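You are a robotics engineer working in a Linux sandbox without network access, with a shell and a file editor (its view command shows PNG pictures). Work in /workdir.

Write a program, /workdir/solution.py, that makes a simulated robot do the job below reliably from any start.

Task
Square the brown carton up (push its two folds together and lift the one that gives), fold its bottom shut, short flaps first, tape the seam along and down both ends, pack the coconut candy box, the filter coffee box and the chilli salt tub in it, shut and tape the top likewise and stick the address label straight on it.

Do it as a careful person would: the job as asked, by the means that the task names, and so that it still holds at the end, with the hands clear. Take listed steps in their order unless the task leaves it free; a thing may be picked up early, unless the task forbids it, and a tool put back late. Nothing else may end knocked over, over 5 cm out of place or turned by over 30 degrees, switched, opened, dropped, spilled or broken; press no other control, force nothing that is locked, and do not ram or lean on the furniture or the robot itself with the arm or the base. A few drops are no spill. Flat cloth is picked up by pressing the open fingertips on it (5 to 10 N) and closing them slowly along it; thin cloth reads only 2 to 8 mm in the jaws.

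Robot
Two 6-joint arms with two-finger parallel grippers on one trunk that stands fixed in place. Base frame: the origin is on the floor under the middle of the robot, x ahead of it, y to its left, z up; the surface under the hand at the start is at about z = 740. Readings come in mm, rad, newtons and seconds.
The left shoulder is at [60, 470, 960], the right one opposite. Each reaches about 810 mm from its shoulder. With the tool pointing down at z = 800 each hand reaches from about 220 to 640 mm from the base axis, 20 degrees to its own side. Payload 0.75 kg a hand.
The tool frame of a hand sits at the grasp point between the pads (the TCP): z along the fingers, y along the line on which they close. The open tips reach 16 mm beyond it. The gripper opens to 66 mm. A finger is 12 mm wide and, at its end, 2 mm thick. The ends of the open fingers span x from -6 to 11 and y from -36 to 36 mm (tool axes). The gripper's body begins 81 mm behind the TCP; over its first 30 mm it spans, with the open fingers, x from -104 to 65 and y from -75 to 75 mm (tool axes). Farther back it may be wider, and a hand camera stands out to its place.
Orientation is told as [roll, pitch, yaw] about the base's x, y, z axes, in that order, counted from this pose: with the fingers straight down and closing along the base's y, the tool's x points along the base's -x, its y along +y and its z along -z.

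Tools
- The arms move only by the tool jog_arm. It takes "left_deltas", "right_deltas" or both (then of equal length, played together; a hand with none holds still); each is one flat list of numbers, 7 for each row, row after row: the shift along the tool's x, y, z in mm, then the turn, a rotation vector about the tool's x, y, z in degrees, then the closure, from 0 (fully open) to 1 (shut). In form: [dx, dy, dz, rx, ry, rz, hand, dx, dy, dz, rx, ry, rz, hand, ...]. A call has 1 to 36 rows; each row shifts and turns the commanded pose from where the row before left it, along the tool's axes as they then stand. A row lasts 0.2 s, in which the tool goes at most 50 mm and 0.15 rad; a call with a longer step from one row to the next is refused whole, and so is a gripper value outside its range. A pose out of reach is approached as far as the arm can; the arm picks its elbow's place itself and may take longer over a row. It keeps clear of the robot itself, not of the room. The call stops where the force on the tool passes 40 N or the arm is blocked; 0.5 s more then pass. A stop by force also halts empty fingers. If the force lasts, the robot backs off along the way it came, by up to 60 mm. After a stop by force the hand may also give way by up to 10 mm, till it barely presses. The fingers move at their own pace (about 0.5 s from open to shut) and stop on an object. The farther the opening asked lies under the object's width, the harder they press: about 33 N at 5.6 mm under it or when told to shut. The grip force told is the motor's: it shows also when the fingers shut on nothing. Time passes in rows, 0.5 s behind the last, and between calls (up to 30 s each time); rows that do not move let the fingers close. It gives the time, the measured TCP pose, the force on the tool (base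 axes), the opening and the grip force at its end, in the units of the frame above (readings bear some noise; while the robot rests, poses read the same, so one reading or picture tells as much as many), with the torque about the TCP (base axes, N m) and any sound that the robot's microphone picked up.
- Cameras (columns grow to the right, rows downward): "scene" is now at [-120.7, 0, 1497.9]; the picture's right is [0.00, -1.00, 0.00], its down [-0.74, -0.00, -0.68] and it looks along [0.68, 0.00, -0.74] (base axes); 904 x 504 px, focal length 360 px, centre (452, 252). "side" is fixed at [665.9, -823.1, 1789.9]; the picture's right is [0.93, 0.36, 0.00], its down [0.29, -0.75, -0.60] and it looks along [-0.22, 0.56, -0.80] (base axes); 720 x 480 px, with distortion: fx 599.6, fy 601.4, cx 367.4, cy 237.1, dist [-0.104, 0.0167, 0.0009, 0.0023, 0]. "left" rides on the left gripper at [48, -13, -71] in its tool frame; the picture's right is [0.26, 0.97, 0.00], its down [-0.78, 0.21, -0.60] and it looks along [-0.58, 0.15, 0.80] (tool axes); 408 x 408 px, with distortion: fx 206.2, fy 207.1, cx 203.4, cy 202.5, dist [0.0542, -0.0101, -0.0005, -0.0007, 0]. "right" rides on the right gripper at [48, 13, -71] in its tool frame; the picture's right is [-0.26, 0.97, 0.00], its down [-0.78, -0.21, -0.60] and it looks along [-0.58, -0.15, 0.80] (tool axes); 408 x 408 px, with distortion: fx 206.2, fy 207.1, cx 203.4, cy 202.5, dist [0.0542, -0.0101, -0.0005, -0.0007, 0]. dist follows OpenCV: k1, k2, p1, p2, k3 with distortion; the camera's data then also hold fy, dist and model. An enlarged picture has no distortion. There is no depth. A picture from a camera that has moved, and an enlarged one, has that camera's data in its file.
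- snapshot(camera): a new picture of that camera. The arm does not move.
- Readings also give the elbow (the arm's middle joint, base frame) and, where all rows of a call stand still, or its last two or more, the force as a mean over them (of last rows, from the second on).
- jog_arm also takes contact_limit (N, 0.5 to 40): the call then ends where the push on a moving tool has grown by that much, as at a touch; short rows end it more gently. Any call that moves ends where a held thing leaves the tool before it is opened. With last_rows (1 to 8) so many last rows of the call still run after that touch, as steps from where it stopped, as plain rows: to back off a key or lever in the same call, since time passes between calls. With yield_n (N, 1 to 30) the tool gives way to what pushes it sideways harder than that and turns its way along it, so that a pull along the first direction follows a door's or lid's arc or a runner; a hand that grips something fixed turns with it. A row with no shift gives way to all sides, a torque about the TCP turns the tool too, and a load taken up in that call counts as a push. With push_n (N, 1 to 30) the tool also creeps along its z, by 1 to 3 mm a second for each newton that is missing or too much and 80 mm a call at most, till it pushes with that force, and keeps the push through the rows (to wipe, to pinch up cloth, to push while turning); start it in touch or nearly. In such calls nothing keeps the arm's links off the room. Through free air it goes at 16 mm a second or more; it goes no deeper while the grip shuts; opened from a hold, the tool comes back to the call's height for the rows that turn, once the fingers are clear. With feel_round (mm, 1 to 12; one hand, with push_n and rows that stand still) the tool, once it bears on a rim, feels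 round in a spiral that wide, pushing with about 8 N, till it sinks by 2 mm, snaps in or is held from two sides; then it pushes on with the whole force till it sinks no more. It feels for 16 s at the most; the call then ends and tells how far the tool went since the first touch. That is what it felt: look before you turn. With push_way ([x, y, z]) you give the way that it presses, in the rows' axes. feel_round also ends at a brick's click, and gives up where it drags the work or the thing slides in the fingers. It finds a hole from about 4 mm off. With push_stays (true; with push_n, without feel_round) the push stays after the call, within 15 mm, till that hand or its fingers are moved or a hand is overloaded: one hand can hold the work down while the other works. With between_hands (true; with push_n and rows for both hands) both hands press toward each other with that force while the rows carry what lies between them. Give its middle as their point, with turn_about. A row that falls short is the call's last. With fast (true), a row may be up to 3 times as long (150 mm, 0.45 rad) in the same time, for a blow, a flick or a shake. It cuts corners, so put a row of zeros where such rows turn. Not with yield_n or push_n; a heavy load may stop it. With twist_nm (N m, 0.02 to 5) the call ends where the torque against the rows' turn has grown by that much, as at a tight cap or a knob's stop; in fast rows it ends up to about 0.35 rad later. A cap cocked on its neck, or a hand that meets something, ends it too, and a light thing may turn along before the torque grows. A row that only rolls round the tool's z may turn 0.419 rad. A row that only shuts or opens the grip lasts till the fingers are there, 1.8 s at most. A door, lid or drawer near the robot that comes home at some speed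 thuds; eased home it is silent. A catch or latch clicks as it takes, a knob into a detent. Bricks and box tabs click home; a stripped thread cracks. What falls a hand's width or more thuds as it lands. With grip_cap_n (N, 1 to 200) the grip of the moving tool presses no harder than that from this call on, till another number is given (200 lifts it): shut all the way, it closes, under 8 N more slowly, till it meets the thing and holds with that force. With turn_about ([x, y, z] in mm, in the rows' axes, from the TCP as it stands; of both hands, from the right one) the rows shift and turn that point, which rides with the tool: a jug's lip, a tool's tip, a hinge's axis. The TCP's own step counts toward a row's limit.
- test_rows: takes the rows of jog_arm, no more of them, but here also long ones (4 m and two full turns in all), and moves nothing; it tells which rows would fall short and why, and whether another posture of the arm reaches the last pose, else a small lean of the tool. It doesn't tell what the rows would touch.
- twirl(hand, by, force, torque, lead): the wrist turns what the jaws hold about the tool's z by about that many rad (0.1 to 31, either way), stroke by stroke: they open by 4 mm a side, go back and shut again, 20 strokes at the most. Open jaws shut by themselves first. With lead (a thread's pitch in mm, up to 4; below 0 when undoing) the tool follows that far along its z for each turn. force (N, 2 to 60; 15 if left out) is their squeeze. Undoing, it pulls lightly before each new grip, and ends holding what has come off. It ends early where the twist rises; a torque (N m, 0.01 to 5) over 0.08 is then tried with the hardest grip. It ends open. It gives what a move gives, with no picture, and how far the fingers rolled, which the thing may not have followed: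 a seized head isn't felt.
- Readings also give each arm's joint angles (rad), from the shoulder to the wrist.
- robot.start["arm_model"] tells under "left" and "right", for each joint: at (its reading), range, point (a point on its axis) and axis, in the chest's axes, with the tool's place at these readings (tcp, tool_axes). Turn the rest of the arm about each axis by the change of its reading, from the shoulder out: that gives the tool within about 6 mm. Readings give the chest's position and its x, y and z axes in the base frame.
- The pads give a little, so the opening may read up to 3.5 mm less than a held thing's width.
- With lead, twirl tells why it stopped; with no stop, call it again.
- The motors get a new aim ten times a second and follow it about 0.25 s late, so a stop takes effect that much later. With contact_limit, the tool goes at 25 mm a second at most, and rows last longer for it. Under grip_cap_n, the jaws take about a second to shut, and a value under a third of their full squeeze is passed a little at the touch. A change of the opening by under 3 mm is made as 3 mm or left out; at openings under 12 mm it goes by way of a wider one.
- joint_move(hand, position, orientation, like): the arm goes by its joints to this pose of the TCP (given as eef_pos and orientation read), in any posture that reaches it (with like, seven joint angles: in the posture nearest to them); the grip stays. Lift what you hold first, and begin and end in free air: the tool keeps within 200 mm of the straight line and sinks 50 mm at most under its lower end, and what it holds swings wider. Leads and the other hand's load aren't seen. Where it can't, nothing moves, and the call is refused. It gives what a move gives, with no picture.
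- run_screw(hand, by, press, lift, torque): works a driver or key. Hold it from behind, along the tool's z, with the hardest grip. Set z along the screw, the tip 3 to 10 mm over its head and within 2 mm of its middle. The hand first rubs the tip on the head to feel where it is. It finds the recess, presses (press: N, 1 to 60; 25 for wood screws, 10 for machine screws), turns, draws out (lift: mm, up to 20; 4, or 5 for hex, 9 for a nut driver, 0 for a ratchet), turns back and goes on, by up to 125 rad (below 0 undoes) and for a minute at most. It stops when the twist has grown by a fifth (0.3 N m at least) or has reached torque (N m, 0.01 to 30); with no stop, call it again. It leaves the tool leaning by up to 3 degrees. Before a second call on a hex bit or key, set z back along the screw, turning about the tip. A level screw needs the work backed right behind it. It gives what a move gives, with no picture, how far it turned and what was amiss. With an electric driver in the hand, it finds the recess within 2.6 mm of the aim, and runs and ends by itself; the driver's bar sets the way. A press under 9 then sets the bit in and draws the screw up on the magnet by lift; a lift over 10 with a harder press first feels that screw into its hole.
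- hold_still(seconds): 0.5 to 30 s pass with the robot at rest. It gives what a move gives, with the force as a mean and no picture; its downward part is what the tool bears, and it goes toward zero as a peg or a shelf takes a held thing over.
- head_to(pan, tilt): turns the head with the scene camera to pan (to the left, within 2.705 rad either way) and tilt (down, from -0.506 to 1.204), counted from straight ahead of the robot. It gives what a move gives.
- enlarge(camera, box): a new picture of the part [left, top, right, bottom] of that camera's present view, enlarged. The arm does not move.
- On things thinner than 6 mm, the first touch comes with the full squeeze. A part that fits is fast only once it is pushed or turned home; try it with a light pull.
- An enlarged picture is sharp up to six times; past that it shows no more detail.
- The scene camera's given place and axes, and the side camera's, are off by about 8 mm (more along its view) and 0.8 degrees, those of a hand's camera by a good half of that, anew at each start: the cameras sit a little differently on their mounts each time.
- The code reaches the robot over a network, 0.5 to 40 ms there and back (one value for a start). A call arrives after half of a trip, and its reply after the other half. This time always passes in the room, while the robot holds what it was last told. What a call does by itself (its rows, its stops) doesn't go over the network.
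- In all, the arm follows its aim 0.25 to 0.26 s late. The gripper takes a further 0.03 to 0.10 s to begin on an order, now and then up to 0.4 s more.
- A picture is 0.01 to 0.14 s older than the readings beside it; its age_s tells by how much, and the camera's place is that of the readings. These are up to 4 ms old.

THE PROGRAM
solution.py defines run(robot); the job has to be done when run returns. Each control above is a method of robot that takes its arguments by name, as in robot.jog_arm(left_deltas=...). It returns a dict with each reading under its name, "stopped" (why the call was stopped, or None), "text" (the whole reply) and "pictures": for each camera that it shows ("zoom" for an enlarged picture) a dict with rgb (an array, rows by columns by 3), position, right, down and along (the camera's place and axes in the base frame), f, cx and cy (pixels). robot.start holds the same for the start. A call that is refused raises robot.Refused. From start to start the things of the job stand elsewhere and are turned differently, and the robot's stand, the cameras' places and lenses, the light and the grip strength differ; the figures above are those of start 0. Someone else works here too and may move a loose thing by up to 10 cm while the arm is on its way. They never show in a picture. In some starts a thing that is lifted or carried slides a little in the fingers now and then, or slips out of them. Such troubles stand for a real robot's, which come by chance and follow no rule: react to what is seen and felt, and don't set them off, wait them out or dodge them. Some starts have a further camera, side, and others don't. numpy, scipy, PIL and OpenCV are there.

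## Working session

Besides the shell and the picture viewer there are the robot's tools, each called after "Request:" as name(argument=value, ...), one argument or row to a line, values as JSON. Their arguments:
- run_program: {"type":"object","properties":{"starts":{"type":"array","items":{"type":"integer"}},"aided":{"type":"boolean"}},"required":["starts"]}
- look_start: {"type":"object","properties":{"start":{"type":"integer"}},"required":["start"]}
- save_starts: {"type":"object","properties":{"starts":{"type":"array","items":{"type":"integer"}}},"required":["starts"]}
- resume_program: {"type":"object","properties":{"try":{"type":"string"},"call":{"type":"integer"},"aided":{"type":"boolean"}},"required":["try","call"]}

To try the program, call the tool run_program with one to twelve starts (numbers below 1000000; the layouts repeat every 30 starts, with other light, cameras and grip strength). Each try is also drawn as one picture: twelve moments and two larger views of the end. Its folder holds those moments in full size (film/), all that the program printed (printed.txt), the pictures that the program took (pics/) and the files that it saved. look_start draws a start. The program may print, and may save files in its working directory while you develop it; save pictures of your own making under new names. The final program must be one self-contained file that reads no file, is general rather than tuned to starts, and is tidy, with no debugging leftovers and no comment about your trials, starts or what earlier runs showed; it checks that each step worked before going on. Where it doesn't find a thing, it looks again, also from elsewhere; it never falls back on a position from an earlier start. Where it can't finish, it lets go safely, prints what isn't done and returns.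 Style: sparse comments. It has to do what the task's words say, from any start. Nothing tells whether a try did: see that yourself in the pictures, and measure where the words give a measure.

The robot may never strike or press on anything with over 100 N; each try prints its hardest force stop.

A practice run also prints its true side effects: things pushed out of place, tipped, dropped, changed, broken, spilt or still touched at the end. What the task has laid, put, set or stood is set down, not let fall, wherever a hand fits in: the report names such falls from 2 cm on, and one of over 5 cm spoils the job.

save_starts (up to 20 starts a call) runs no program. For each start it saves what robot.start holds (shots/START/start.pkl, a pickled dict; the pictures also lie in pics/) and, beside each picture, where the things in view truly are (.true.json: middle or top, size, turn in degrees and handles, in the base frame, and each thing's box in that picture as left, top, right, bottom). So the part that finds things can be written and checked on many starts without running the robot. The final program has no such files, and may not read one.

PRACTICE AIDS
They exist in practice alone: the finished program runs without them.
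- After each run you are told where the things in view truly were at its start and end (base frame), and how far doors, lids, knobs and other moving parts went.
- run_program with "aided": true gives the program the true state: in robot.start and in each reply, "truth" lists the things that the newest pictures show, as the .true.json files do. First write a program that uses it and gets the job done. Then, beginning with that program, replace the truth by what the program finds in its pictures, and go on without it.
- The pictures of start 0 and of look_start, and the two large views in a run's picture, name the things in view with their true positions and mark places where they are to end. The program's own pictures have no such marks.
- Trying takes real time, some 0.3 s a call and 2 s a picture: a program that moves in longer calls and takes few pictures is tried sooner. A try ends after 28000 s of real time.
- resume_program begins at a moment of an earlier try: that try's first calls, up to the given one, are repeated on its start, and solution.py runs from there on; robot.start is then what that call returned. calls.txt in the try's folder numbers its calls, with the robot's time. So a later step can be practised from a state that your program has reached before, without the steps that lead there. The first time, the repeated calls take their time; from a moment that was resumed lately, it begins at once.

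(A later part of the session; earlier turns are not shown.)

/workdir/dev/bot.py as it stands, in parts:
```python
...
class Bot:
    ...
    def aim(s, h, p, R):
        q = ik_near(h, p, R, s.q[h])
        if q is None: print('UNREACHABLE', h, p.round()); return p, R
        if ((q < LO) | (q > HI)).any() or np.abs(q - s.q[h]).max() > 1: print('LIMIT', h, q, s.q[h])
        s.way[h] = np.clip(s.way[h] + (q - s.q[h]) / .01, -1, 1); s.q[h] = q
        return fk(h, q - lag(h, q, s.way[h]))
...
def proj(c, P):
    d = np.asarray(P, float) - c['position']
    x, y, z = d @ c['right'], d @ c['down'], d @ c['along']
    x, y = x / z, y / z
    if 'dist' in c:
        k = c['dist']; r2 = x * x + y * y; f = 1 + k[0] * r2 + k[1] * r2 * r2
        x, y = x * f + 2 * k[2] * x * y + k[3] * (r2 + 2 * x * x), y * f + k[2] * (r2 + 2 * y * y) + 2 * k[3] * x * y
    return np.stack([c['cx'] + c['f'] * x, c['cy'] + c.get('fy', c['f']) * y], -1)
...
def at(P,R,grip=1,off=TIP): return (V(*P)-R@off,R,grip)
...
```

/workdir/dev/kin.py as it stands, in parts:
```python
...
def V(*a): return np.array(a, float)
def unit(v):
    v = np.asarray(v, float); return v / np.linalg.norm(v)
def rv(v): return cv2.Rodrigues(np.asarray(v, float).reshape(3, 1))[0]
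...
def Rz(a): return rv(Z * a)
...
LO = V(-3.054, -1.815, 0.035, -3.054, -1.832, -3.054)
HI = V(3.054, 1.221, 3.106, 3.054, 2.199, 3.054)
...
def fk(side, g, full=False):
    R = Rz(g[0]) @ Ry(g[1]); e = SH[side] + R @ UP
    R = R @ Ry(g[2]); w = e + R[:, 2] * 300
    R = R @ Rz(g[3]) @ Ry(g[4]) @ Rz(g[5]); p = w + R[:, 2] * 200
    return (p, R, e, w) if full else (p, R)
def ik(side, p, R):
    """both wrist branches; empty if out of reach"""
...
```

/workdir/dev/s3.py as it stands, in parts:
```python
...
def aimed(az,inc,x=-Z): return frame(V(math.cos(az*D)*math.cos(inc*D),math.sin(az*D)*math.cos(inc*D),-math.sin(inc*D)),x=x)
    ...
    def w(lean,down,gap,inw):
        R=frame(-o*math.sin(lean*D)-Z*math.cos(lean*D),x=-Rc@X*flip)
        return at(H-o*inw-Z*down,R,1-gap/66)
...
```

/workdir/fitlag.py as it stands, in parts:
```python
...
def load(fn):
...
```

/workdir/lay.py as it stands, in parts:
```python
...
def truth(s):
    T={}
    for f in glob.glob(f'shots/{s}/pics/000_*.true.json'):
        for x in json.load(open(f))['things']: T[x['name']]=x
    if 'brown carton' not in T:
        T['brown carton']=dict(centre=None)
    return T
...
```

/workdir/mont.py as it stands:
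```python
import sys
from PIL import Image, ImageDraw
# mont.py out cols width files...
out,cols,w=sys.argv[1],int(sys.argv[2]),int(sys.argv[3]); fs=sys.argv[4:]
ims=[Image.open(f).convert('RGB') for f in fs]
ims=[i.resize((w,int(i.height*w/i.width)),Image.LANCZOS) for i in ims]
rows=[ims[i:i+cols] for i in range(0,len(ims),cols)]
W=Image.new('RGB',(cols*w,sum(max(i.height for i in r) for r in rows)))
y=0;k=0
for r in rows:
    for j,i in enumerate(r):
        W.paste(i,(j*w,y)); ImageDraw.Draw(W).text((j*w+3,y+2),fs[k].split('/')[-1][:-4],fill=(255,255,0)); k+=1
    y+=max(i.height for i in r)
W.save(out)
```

```bash
cd /workdir; cat > t4.py <<'E'
exec(open('dev/kin.py').read()); exec(open('dev/bot.py').read()); exec(open('dev/s3.py').read())
C0=V(-125,0,1490); al=V(math.cos(.87),0,-math.sin(.87)); cam=dict(position=C0,along=al,right=-Y,down=np.cross(al,-Y),f=1.,cx=0,cy=0)
sg=np.r_[6,5,6,.009,.009,.009,np.tile(V(1.3,.55,.55,3.5,.8,3)*D,2)]
def camfix(x):
    c=dict(cam); R=rv(x[3:6]); c['position']=C0+x[:3]
    for k in ('right','down','along'): c[k]=R@c[k]
    return c
def tp(x,h,q,s=0):
    p,R=fk(h,q+(x[6:12] if h=='left' else x[12:18])); return p+R@V(3,s*33,16)
def J(f): return np.array([(f(np.eye(18)[i]*sg[i]*.01)-f(np.zeros(18)))/.01 for i in range(18)]).T
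def obs(h,q):
    d=(tp(np.zeros(18),h,q)-C0)@al
    return J(lambda x:np.r_[proj(camfix(x),tp(x,h,q,1)),proj(camfix(x),tp(x,h,q,-1))]*d)/1.2
def pose(h,P,az,inc,roll):
    R=aimed(az,inc)@Rz(roll*D); w=at(P,R,0)
    s=[q for q in ik(h,*w[:2]) if (q>LO+.15).all() and (q<HI-.15).all() and q[2]>.6 and abs(q[3])<2.2]
    pts=w[0]+np.array([(0,75,-75),(0,-75,-75),(-110,0,-96),(-110,0,-138),(65,0,-72),(0,36,16),(0,-36,16)])@R.T
    return (s[0] if s else None),R,pts
def tgt(h,q):
    P=tp(np.zeros(18),h,q)
    def f(x):
        c=camfix(x); u=proj(cam,P); d=c['along']+c['right']*u[0]+c['down']*u[1]; Q=c['position']+d*(P[2]-c['position'][2])/d[2]
        return tp(x,h,q)-Q
    return J(f)
TG=[tgt(h,pose(h,V(*P),az,inc,r)[0]) for h,P,az,inc,r in [('left',(400,0,745),-90,66,90),('left',(450,250,770),0,89,0),('left',(300,100,770),0,89,70),('left',(365,-160,850),-90,20,0),('left',(500,150,815),0,22,90),('right',(400,-400,745),90,62,0),('right',(365,-200,770),0,70,0),('right',(365,-45,770),0,89,0),('right',(300,-500,770),0,75,0),('right',(365,-340,870),90,20,0)]]
def score(Js,show=False):
    A=np.vstack(Js) if Js else np.zeros((1,18)); S=np.linalg.inv(np.eye(18)+A.T@A)
    e=np.array([np.sqrt(np.diag(T@S@T.T)) for T in TG])
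    if show: print(e.round(1).tolist(), (np.sqrt(np.diag(S))*sg/D)[6:].round(2))
    return np.sqrt((e**2).mean())
rng=np.random.default_rng(0); cand=[]
while len(cand)<700:
    h=('left','right')[len(cand)%2]; s=1 if h=='left' else -1
    P=V(rng.choice([280,330,380,430,480]),s*rng.choice([-200,-100,0,100,200,300,400]),rng.choice([850,880,950,1050])); az=rng.choice(np.arange(-180,180,15)); inc=rng.choice([0,15,30,45,60,75,89]); roll=rng.choice(np.arange(-90,91,30))
    q,R,pts=pose(h,P,az,inc,roll)
    if q is None or pts[:,2].min()<845 or pts[:,0].max()>520 or pts[:,0].min()<230: continue
    v=unit(P-C0)
    if v@R[:,2]>.5 or abs(v@R[:,1])>.5: continue
    Q=C0+(P-C0)*750/(1490-P[2])
    if Q[0]>640 or abs(Q[1])>520: continue
    cand.append((h,P,az,inc,roll,q,obs(h,q)))
score([],1); Js=[]
for k in range(14):
    c=min(cand,key=lambda c:score(Js+[c[-1]])); Js.append(c[-1]); cand=[d for d in cand if d is not c]; print(c[:5],c[5],'%.2f'%score(Js))
score(Js,1)
touch=[J(lambda x:tp(x,h,pose(h,V(*P),az,inc,r)[0])[2:])/1. for h,P,az,inc,r in [('left',(400,0,745),-90,66,90),('right',(400,-400,745),90,62,0)]]
score(Js+touch,1); score(Js[:8]+touch,1)
E
python3 t4.py | sed 's/np.[a-z0-9]*//g'
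```

```text
[[17.3, 14.3, 6.9], [15.8, 16.6, 4.8], [16.7, 12.7, 4.8], [19.2, 12.0, 9.9], [16.1, 16.9, 8.1], [15.4, 15.3, 4.7], [15.1, 13.0, 4.9], [18.3, 14.0, 5.6], [13.6, 13.8, 2.9], [17.5, 13.0, 6.7]] [1.3  0.55 0.55 3.5  0.8  3.   1.3  0.55 0.55 3.5  0.8  3.  ]
('left', array([280., 100., 850.]), (150), (45), (0)) [-0.9   0.95  0.9  -0.3   2.02  2.73] 8.35
('right', array([ 330., -300.,  850.]), (165), (45), (0)) [ 0.31  0.52  1.72  0.39  1.6  -2.71] 4.93
('left', array([ 280.,  200., 1050.]), (-150), (15), (30)) [-0.39  0.34  1.63 -1.02  2.03  2.71] 3.96
('right', array([ 330., -400.,  880.]), (90), (30), (-30)) [-0.41  0.22  2.32 -2.19 -1.35  0.03] 3.26
('right', array([380., 200., 950.]), (90), (0), (-30)) [ 0.96  0.98  1.02  2.11  0.73 -2.77] 2.69
('left', array([ 330., -200.,  950.]), (-105), (0), (60)) [-0.96  1.02  0.95  1.26 -0.94 -0.02] 1.96
('left', array([380., 300., 950.]), (-105), (15), (30)) [ 0.08  0.36  2.    2.   -1.62 -0.21] 1.63
('right', array([ 480., -200.,  880.]), (45), (15), (-30)) [ 0.43  0.41  2.3  -0.44 -0.91 -0.34] 1.44
('left', array([330., 400., 880.]), (135), (45), (-30)) [-0.44  0.41  1.8   0.24  1.69  2.9 ] 1.31
('right', array([ 280., -200., 1050.]), (165), (75), (30)) [ 0.76  0.05  1.51  0.22  1.72 -1.58] 1.24
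('left', array([ 430., -100.,  880.]), (-90), (15), (30)) [-0.78  0.87  1.29 -1.81  0.79  2.68] 1.17
('right', array([ 280.,  200., 1050.]), (105), (15), (-30)) [ 1.04  0.73  0.96  1.32  0.79 -2.  ] 1.11
('right', array([ 380., -300.,  950.]), (90), (0), (-30)) [-0.14  0.4   2.22 -1.7  -1.64 -0.01] 1.06
('right', array([ 380., -400.,  880.]), (-120), (30), (60)) [ 0.52  0.65  1.55 -0.48  1.89 -2.54] 1.01
[[1.1, 0.6, 1.4], [1.2, 0.8, 1.1], [1.0, 1.0, 1.1], [1.1, 0.6, 1.5], [1.3, 1.2, 1.3], [0.9, 0.8, 0.8], [1.1, 0.9, 0.9], [1.3, 0.7, 1.2], [0.9, 0.8, 0.6], [0.8, 0.7, 0.9]] [0.11 0.27 0.37 0.19 0.23 1.11 0.13 0.21 0.28 0.13 0.25 1.11]
[[1.0, 0.6, 0.8], [1.1, 0.7, 0.6], [0.9, 0.9, 0.6], [1.0, 0.6, 1.0], [1.0, 1.1, 1.0], [0.8, 0.8, 0.6], [1.0, 0.9, 0.8], [1.1, 0.7, 1.0], [0.8, 0.8, 0.5], [0.7, 0.6, 0.7]] [0.1  0.21 0.35 0.18 0.21 1.11 0.12 0.19 0.28 0.13 0.25 1.11]
[[1.6, 1.0, 0.9], [1.8, 1.3, 0.7], [1.4, 1.4, 0.7], [1.3, 0.9, 1.2], [1.6, 1.9, 1.3], [1.0, 1.2, 0.7], [1.3, 1.3, 0.9], [1.5, 1.1, 1.1], [1.1, 1.2, 0.6], [0.9, 0.7, 1.0]] [0.13 0.24 0.43 0.26 0.26 1.39 0.15 0.23 0.32 0.21 0.34 1.69]
```

```bash
cd /workdir; python3 mont.py v/a.png 2 750 runs/049_start16/ref_scene1.png runs/049_start3/ref_scene0.png runs/049_start8/ref_scene2.png runs/049_start21/ref_scene1.png shots/6/pics/000_scene.png shots/18/pics/000_scene.png
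```

```text
(no output)
```

View /workdir/v/a.png

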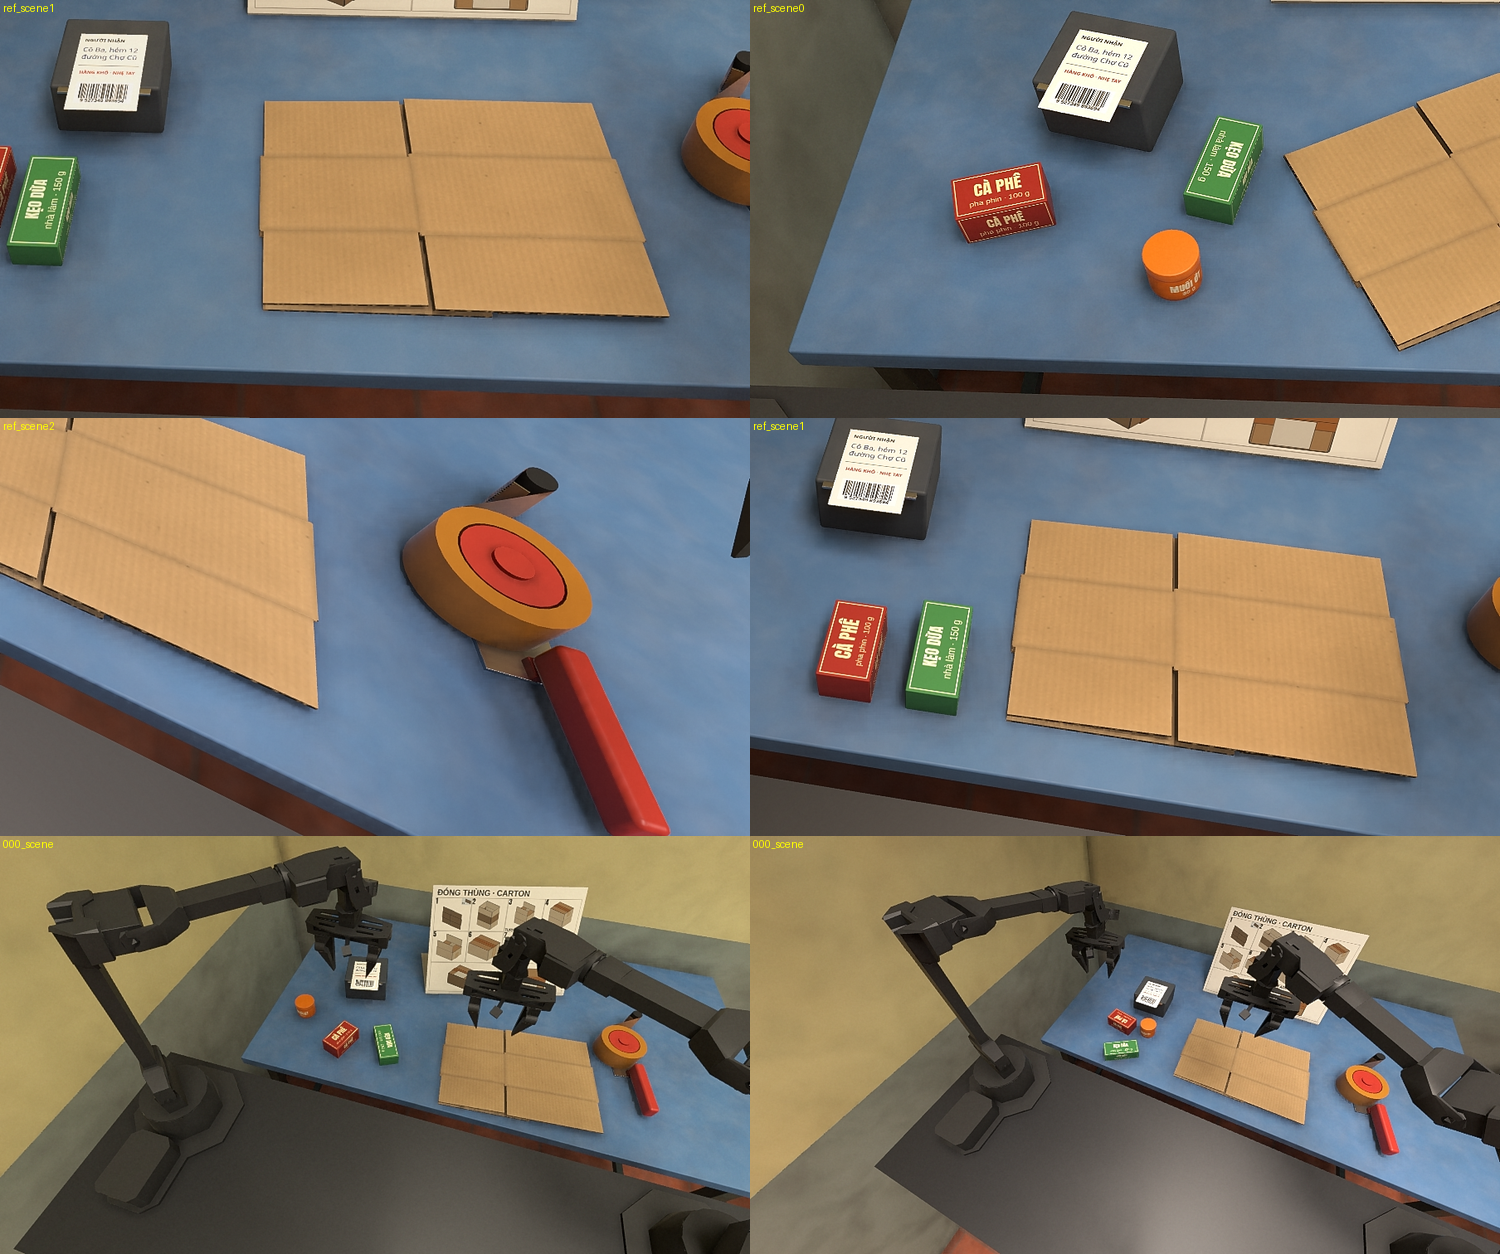

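```bash
cd /workdir; cat > t5.py <<'E'
exec(open('dev/kin.py').read()); exec(open('dev/bot.py').read())
from lay import truth
cols={}
for s in range(30):
    T=truth(s); c=pickle.load(open(f'shots/{s}/start.pkl','rb'))['pictures']['scene']; im=c['rgb'].astype(np.float32)
    for k in ('position','right','down','along'): c[k]=np.array(c[k])
    xs,ys=np.mgrid[150:900:3,-700:600:3]; P=np.dstack([xs,ys,xs*0+740.]); u=proj(c,P).astype(np.float32)
    top=cv2.remap(im,u[...,0],u[...,1],1); L=np.log(top+4); blue=(L[...,2]-L[...,0]>.3)
    tb=np.median(top[blue],0)
    edge=[]
    for y in (-450,-350,-250,-150,-50,100,300):
        b=blue[:,(y+700)//3]; edge.append(150+3*int(b.argmax()))
    white=(top.min(2)>tb[2]*1.05)&(top.min(2)/(top.max(2)+1)>.72)&(ys<60)&(ys>-500)&(xs>500); white=cv2.morphologyEx(white.astype(np.uint8),cv2.MORPH_OPEN,np.ones((3,3)))>0
    print(s,tb,'edge',edge,'board x',xs[white].min() if white.any() else None,ys[white&(xs<xs[white].min()+60)][[0,-1]] if white.any() else 0)
    def samp(n,P,r=3):
        u=proj(c,V(*P)).round().astype(int); p=im[u[1]-r:u[1]+r+1,u[0]-r:u[0]+r+1].reshape(-1,3)
        if len(p): cols.setdefault(n,[]).append(np.log(np.median(p,0)+4)-np.log(tb+4))
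    for n in ('coconut candy box','filter coffee box','chilli salt tub','address label'):
        if n in T: samp(n,V(*T[n]['centre'])+Z*T[n]['size'][2]/2,5 if 'label' in n else 4)
    if T['brown carton']['centre']: samp('carton',V(*T['brown carton']['centre'])-Y*40)
for n,v in cols.items():
    v=np.array(v); f=np.c_[v[:,0]-v[:,1],v[:,2]-v[:,1],v[:,1]]; print(n,np.percentile(f,[25,50,75],axis=0).round(2).tolist())
E
python3 t5.py
```

```text
0 [62.77 77.28 96.75] edge [228, 228, 228, 228, 228, 225, 225] board x 618 [29 41]
1 [ 81.   106.17 132.22] edge [222, 222, 222, 222, 219, 222, 219] board x 687 [-322   14]
2 [ 81.16 103.28 124.12] edge [204, 204, 204, 204, 204, 204, 207] board x 660 [-76 -61]
3 [101.94 125.53 149.42] edge [270, 267, 264, 258, 258, 252, 252] board x 762 [26 59]
4 [110.24 138.78 172.55] edge [261, 261, 258, 255, 531, 252, 249] board x 672 [-451 -337]
5 [107.85 131.07 150.72] edge [234, 300, 150, 216, 261, 432, 273] board x 588 [-316 -145]
6 [ 83.62 106.42 126.03] edge [246, 249, 249, 246, 246, 249, 252] board x 624 [53 59]
7 [ 97.66 130.42 166.31] edge [231, 483, 492, 495, 498, 225, 222] board x 588 [11 23]
8 [ 98.   122.56 151.78] edge [300, 267, 264, 264, 261, 261, 264] board x 756 [-358   59]
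9 [ 76.93  99.38 126.16] edge [255, 255, 255, 255, 252, 252, 255] board x 756 [-19  41]
10 [ 94.91 122.5  147.47] edge [261, 261, 258, 258, 258, 255, 255] board x 759 [-361   59]
11 [ 83.06 106.01 132.89] edge [327, 327, 324, 324, 321, 321, 321] board x 708 [-361   53]
12 [ 95.77 118.29 138.27] edge [213, 213, 216, 213, 213, 216, 216] board x 672 [-400 -310]
13 [66.27 81.14 98.66] edge [222, 456, 462, 456, 372, 222, 228] board x 612 [-466  -49]
14 [ 85.88 107.8  135.64] edge [222, 213, 213, 213, 210, 210, 210] board x 675 [26 29]
15 [ 76.8   93.19 110.76] edge [261, 261, 261, 258, 258, 258, 258] board x 780 [-145   41]
16 [ 90.41 111.16 130.97] edge [261, 261, 258, 258, 255, 252, 252] board x 738 [-400    8]
17 [ 83.24 104.27 126.92] edge [240, 243, 240, 243, 246, 246, 252] board x 633 [-313 -112]
18 [ 99.77 126.04 155.26] edge [261, 258, 261, 258, 258, 258, 261] board x 765 [-331   59]
19 [ 99.59 121.25 140.63] edge [213, 447, 471, 480, 495, 231, 222] board x 654 [-490  -82]
20 [ 83.75 103.16 120.45] edge [246, 249, 537, 525, 507, 249, 252] board x 600 [-346   59]
21 [ 96.98 117.86 140.56] edge [240, 243, 243, 240, 240, 240, 243] board x 726 [-139   11]
22 [130.49 158.31 188.23] edge [261, 261, 258, 252, 252, 249, 249] board x 750 [20 26]
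23 [ 75.88  97.38 117.31] edge [249, 249, 249, 249, 252, 252, 255] board x 738 [-370   53]
24 [ 89.12 112.94 137.88] edge [246, 249, 249, 252, 252, 255, 261] board x 717 [-64 -52]
25 [ 96.84 124.56 154.21] edge [228, 231, 228, 228, 228, 228, 228] board x 579 [-292   59]
26 [108.62 138.14 162.84] edge [279, 279, 276, 276, 273, 273, 276] board x 624 [32 29]
27 [ 89.59 114.45 131.89] edge [228, 237, 516, 498, 231, 231, 231] board x 501 [44 59]
28 [120.95 150.25 173.36] edge [288, 252, 591, 552, 489, 246, 249] board x 726 [-130   59]
29 [ 79.94 101.55 127.31] edge [267, 264, 264, 264, 540, 264, 267] board x 681 [-262  -19]
coconut candy box [[-0.2, -0.79, 0.19], [-0.11, -0.74, 0.28], [-0.01, -0.62, 0.37]]
filter coffee box [[0.8, -0.66, -0.51], [0.91, -0.6, -0.26], [1.09, -0.55, -0.12]]
chilli salt tub [[0.83, -1.61, -0.08], [0.9, -1.51, 0.0], [0.93, -1.2, 0.11]]
address label [[0.23, -0.31, 0.58], [0.26, -0.28, 0.69], [0.28, -0.25, 0.74]]
carton [[0.47, -0.62, 0.13], [0.48, -0.61, 0.17], [0.49, -0.6, 0.2]]
```

```bash
cd /workdir; cat > t6.py <<'E'
exec(open('dev/kin.py').read()); exec(open('dev/bot.py').read())
ims=[]
for s in range(30):
    c=pickle.load(open(f'shots/{s}/start.pkl','rb'))['pictures']['scene']; im=c['rgb']
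    for k in ('position','right','down','along'): c[k]=np.array(c[k])
    xs,ys=np.mgrid[800:170:-4,500:-700:-4]; P=np.dstack([xs,ys,xs*0+740.]); u=proj(c,P).astype(np.float32)
    top=cv2.remap(im,u[...,0],u[...,1],1)[...,::-1].copy()
    for x in (300,400,500,600): cv2.line(top,(0,(800-x)//4),(8,(800-x)//4),(0,255,255))
    cv2.rectangle(top,((500+235-113)//4,(800-365-83)//4),((500+235+113)//4,(800-365+83)//4),(0,255,0))
    cv2.putText(top,str(s),(3,14),0,.5,(255,255,255)); ims.append(top)
cv2.imwrite('v/a.png',np.vstack([np.hstack(ims[i:i+5]) for i in range(0,30,5)]))
E
python3 t6.py
```

```text
(no output)
```

View /workdir/v/a.png

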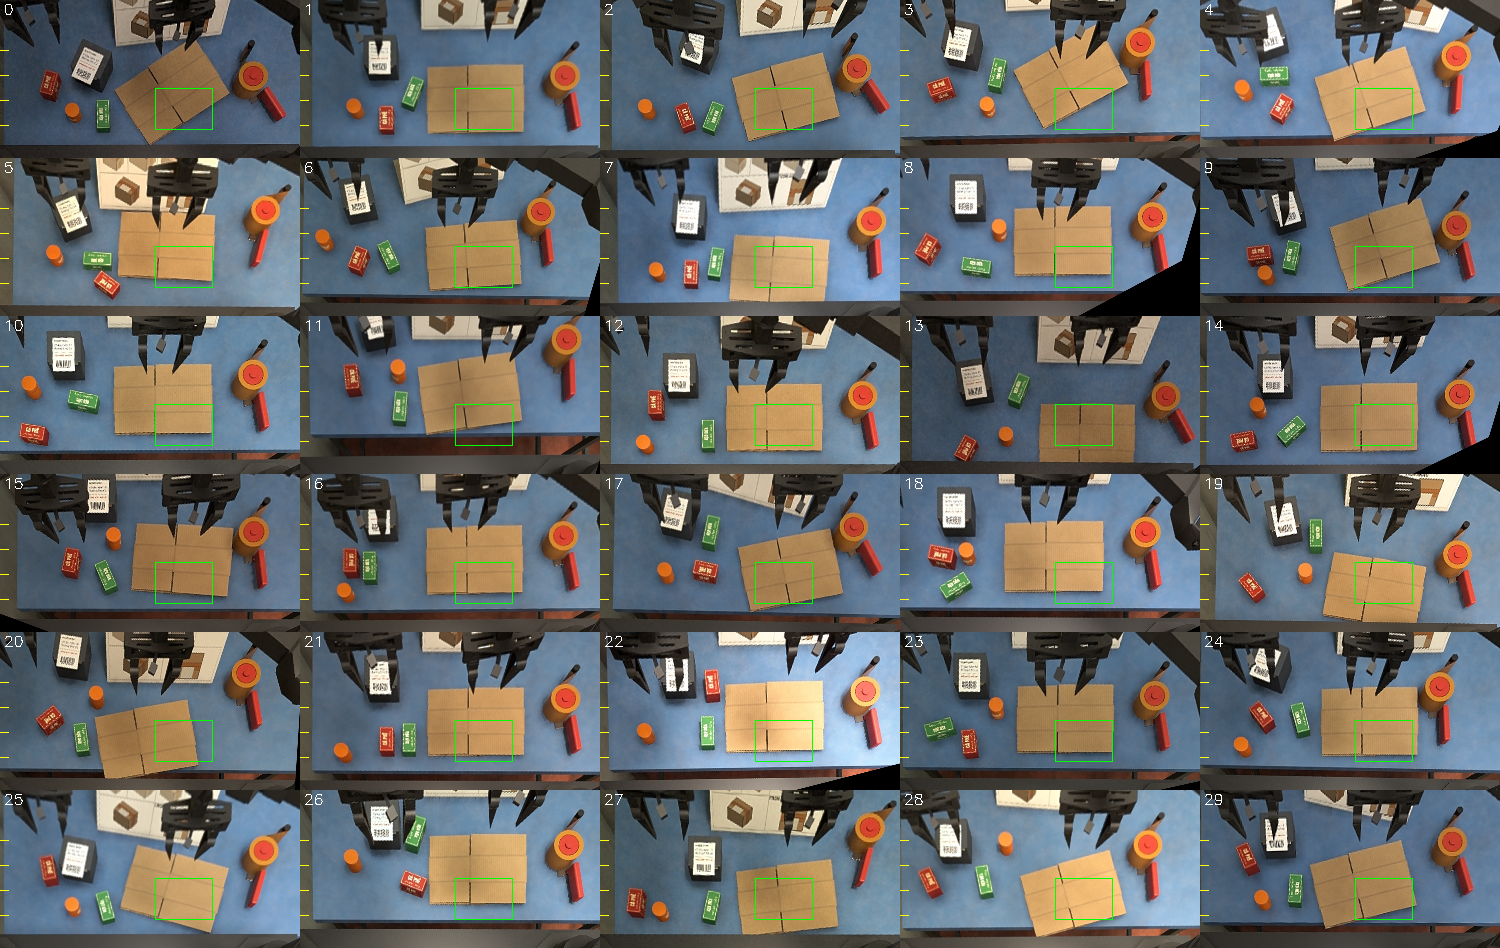

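```bash
cd /workdir; ls runs/045_start16/*.png runs/044_start16/*.png runs/038_start16/*.png runs/031_start16/*.png runs/042_start16/*.png| tr '\n' ' '; cat > t7.py <<'E'
import cv2,numpy as np,sys
out=[]
for f in sys.argv[1:]:
    im=cv2.imread(f)[...,::-1]; m=cv2.GaussianBlur(im.astype(np.float32),(0,0),1); L=np.log(m+4); blue=L[...,2]-L[...,0]>.3
    F=L-np.median(L[blue],0); rg=F[...,0]-F[...,1]; bg=F[...,2]-F[...,1]
    W=np.full((330,330,3),255,np.uint8); x=((rg+.8)*120).astype(int).clip(0,329); y=((.4-bg)*120).astype(int).clip(0,329)
    H=np.zeros((330,330)); np.add.at(H,(y,x),1); W[y,x]=im; W[H<6]=255
    for v in (0,.5,1,1.5): W[::4,int((v+.8)*120)]=0; W[int((.4+v)*120),::4]=0
    out.append(np.hstack([cv2.resize(im,(410,330),interpolation=cv2.INTER_AREA),W]))
cv2.imwrite('v/a.png',np.vstack([np.hstack(out[i:i+2]) for i in range(0,len(out),2)])[...,::-1])
E
python3 t7.py runs/049_start3/ref_scene0.png runs/049_start8/ref_scene2.png runs/049_start16/ref_scene0.png runs/049_start21/ref_scene2.png runs/045_start16/b1c.png runs/038_start16/l2c.png 2>&1 | tail -1
```

```text
runs/031_start16/film.png runs/031_start16/s14c.png runs/031_start16/s15c.png runs/031_start16/s16c.png runs/031_start16/s2c.png runs/031_start16/s2i.png runs/038_start16/film.png runs/038_start16/l1c.png runs/038_start16/l1i.png runs/038_start16/l2c.png runs/038_start16/l2i.png runs/042_start16/a0c.png runs/042_start16/a1c.png runs/042_start16/a2c.png runs/042_start16/a3c.png runs/042_start16/b0c.png runs/042_start16/b1c.png runs/042_start16/b1i.png runs/042_start16/film.png runs/044_start16/b1i.png runs/044_start16/film.png runs/045_start16/film.png TypeError: 'NoneType' object is not subscriptable
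```

```bash
cd /workdir; python3 t7.py runs/049_start3/ref_scene0.png runs/049_start8/ref_scene2.png runs/049_start16/ref_scene0.png runs/031_start16/s2c.png runs/042_start16/b1c.png runs/038_start16/l2c.png 2>&1 | tail -1
```

```text
(no output)
```

View /workdir/v/a.png

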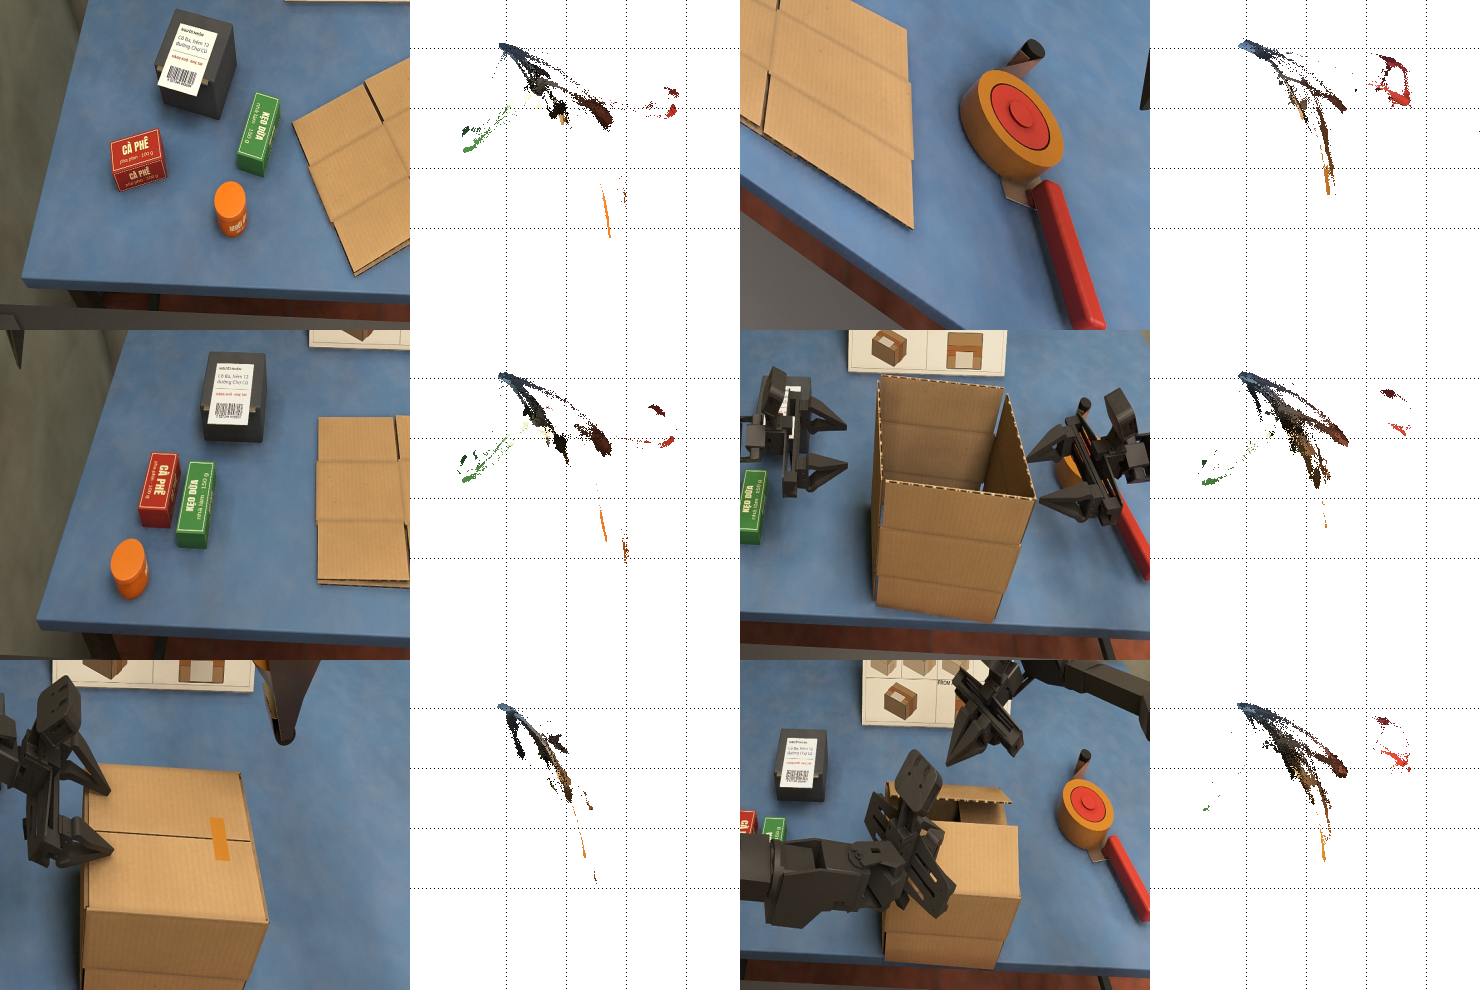

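```bash
mkdir -p /workdir/src; cd /workdir; cat > src/a_geom.py <<'E'
"""Erects a carton, tapes its bottom, packs three goods, tapes its top and labels it.

Lengths are in mm, forces in N, angles in degrees except for joints.
"""
import math
from collections import namedtuple

import cv2
import numpy as np
from scipy.optimize import least_squares
from scipy.spatial.transform import Rotation


class Failed(Exception):
    """A step did not work."""


# ---------------------------------------------------------------- geometry

X, Y, Z = np.eye(3)
ZERO = np.zeros(3)
DEG = math.pi / 180
DOWN = np.diag([-1., 1., -1.])


def vec(*a):
    return np.array(a, float)


def norm(v):
    return float(np.linalg.norm(v))


def unit(v):
    return v / norm(v)


def sin(a):
    return math.sin(a * DEG)


def cos(a):
    return math.cos(a * DEG)


def heading(v):
    return math.atan2(v[1], v[0]) / DEG


def wrap(a, period=360):
    return (a + period / 2) % period - period / 2


def rot(v):
    return cv2.Rodrigues(np.asarray(v, float).reshape(3, 1))[0]


def rotvec(R):
    return Rotation.from_matrix(R).as_rotvec()


def Rx(a):
    return rot(X * a * DEG)


def Ry(a):
    return rot(Y * a * DEG)


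def Rz(a):
    return rot(Z * a * DEG)


def frame(z, x):
    z = unit(z)
    x = unit(x - z * (x @ z))
    return np.column_stack([x, np.cross(z, x), z])


def aimed(azimuth, dip):
    """Tool axes with the fingers pointing that way and closing on a level line."""
    return Rz(azimuth) @ Ry(dip - 90) @ DOWN @ Rz(180)


def cuboid(xs, ys, zs):
    return np.array([(x, y, z) for x in xs for y in ys for z in zs], float)


def cylinder(x, y, radius, zs):
    return np.array([(x + radius * cos(a), y + radius * sin(a), z) for a in range(0, 360, 15) for z in zs])


# ---------------------------------------------------------------- arm model

SHOULDER = {'left': vec(60, 470, 960), 'right': vec(60, -470, 960)}
JOINT_SIGN = {'left': vec(-1, 1, 1, -1, 1, -1), 'right': np.ones(6)}
LOW = vec(-3.054, -1.815, .4, -3.054, -1.832, -3.054)
HIGH = vec(3.054, 1.221, 3.106, 3.054, 2.199, 3.054)
STIFFNESS = vec(80, 250, 220, 50, 60, 22)
UPPER, FOREARM, HAND = vec(59.55, 0, 300), 300, 200
PARKED = vec(0, -.1, 1.8)
TIP = vec(3, 0, 16)
OPEN = 66


def chain(side, q):
    """TCP, tool axes, elbow and wrist."""
    R = rot(Z * q[0]) @ rot(Y * q[1])
    elbow = SHOULDER[side] + R @ UPPER
    R = R @ rot(Y * q[2])
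    wrist = elbow + R[:, 2] * FOREARM
    R = R @ rot(Z * q[3]) @ rot(Y * q[4]) @ rot(Z * q[5])
    return wrist + R[:, 2] * HAND, R, elbow, wrist


def postures(side, p, R):
    """Joints for both ways of bending the wrist; none if out of reach."""
    w = p - R[:, 2] * HAND - SHOULDER[side]
    upper, crook = norm(UPPER), math.atan2(UPPER[0], UPPER[2])
    c = (w @ w - upper ** 2 - FOREARM ** 2) / (2 * FOREARM * upper)
    if abs(c) > 1:
        return []
    bend = math.acos(c)
    q0, q2 = math.atan2(w[1], w[0]), bend + crook
    q1 = math.atan2(math.hypot(w[0], w[1]), w[2]) - math.atan2(FOREARM * math.sin(bend), upper + FOREARM * c) - crook
    M = (rot(Z * q0) @ rot(Y * (q1 + q2))).T @ R
    q4 = math.acos(np.clip(M[2, 2], -1, 1))
    return [vec(q0, q1, q2, math.atan2(s * M[1, 2], s * M[0, 2]), s * q4, math.atan2(s * M[2, 1], -s * M[2, 0]))
            for s in (1, -1)]


def nearest_posture(side, p, R, q):
    options = [q + wrap(o - q, 2 * math.pi) for o in postures(side, p, R)]
    return min(options, key=lambda o: np.abs(o - q).sum(), default=None)


def torques(side, q, point, force):
    """Joint torques (N m) of a force that acts at a point of the tool."""
    p, R, elbow, wrist = chain(side, q)
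    A = rot(Z * q[0])
    B = A @ rot(Y * (q[1] + q[2]))
    axes = np.array([Z, A[:, 1], A[:, 1], B[:, 2], (B @ rot(Z * q[3]))[:, 1], R[:, 2]])
    pivots = np.array([SHOULDER[side]] * 2 + [elbow] + [wrist] * 3)
    return np.cross(axes, p + R @ point - pivots) @ force / 1000


def lag(side, q, sense):
    """How far gravity and friction keep the soft joints from their aim."""
    wrist, hand = (torques(side, q, -Z * back, -Z) for back in (HAND, HAND / 2))
    upper = .6 * (chain(side, q)[2] - SHOULDER[side]) @ rot(Z * q[0])[:, 0] / 1000 + .5 * wrist[1] + hand[1]
    sag = vec(0, 21.4 * upper, 28.6 * (.3 * wrist[2] + hand[2]), 83.7 * hand[3], 39.3 * hand[4], 0)
    return (sag - sense * vec(4.7, .8 + 14.3 * abs(upper), 8.3, 3.7, 2.3, 6.1)) / 1000
E
python3 - <<'E'
exec(open('/workdir/dev/kin.py').read()); exec(open('/workdir/dev/bot.py').read()); exec(open('/workdir/dev/s3.py').read())
q=V(.3,.2,1.5,.4,1.,.7); s=V(1,-1,1,1,-1,0); l0=lag('left',q,s); a0=aimed(-50,25); f0=fk('left',q)
exec(open('/workdir/src/a_geom.py').read())
print(lag('left',q,s)-l0, aimed(-50,25).round(2), a0.round(2), chain('left',q)[0]-f0[0], postures('left',*f0))
E
```

```text
[ 0.  0.  0.  0. -0.  0.] [[ 0.27 -0.77  0.58]
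 [-0.32 -0.64 -0.69]
 [ 0.91  0.   -0.42]] [[-0.27  0.77  0.58]
 [ 0.32  0.64 -0.69]
 [-0.91  0.   -0.42]] [0. 0. 0.] [array([0.3, 0.2, 1.5, 0.4, 1. , 0.7]), array([ 0.3 ,  0.2 ,  1.5 , -2.74, -1.  , -2.44])]
```

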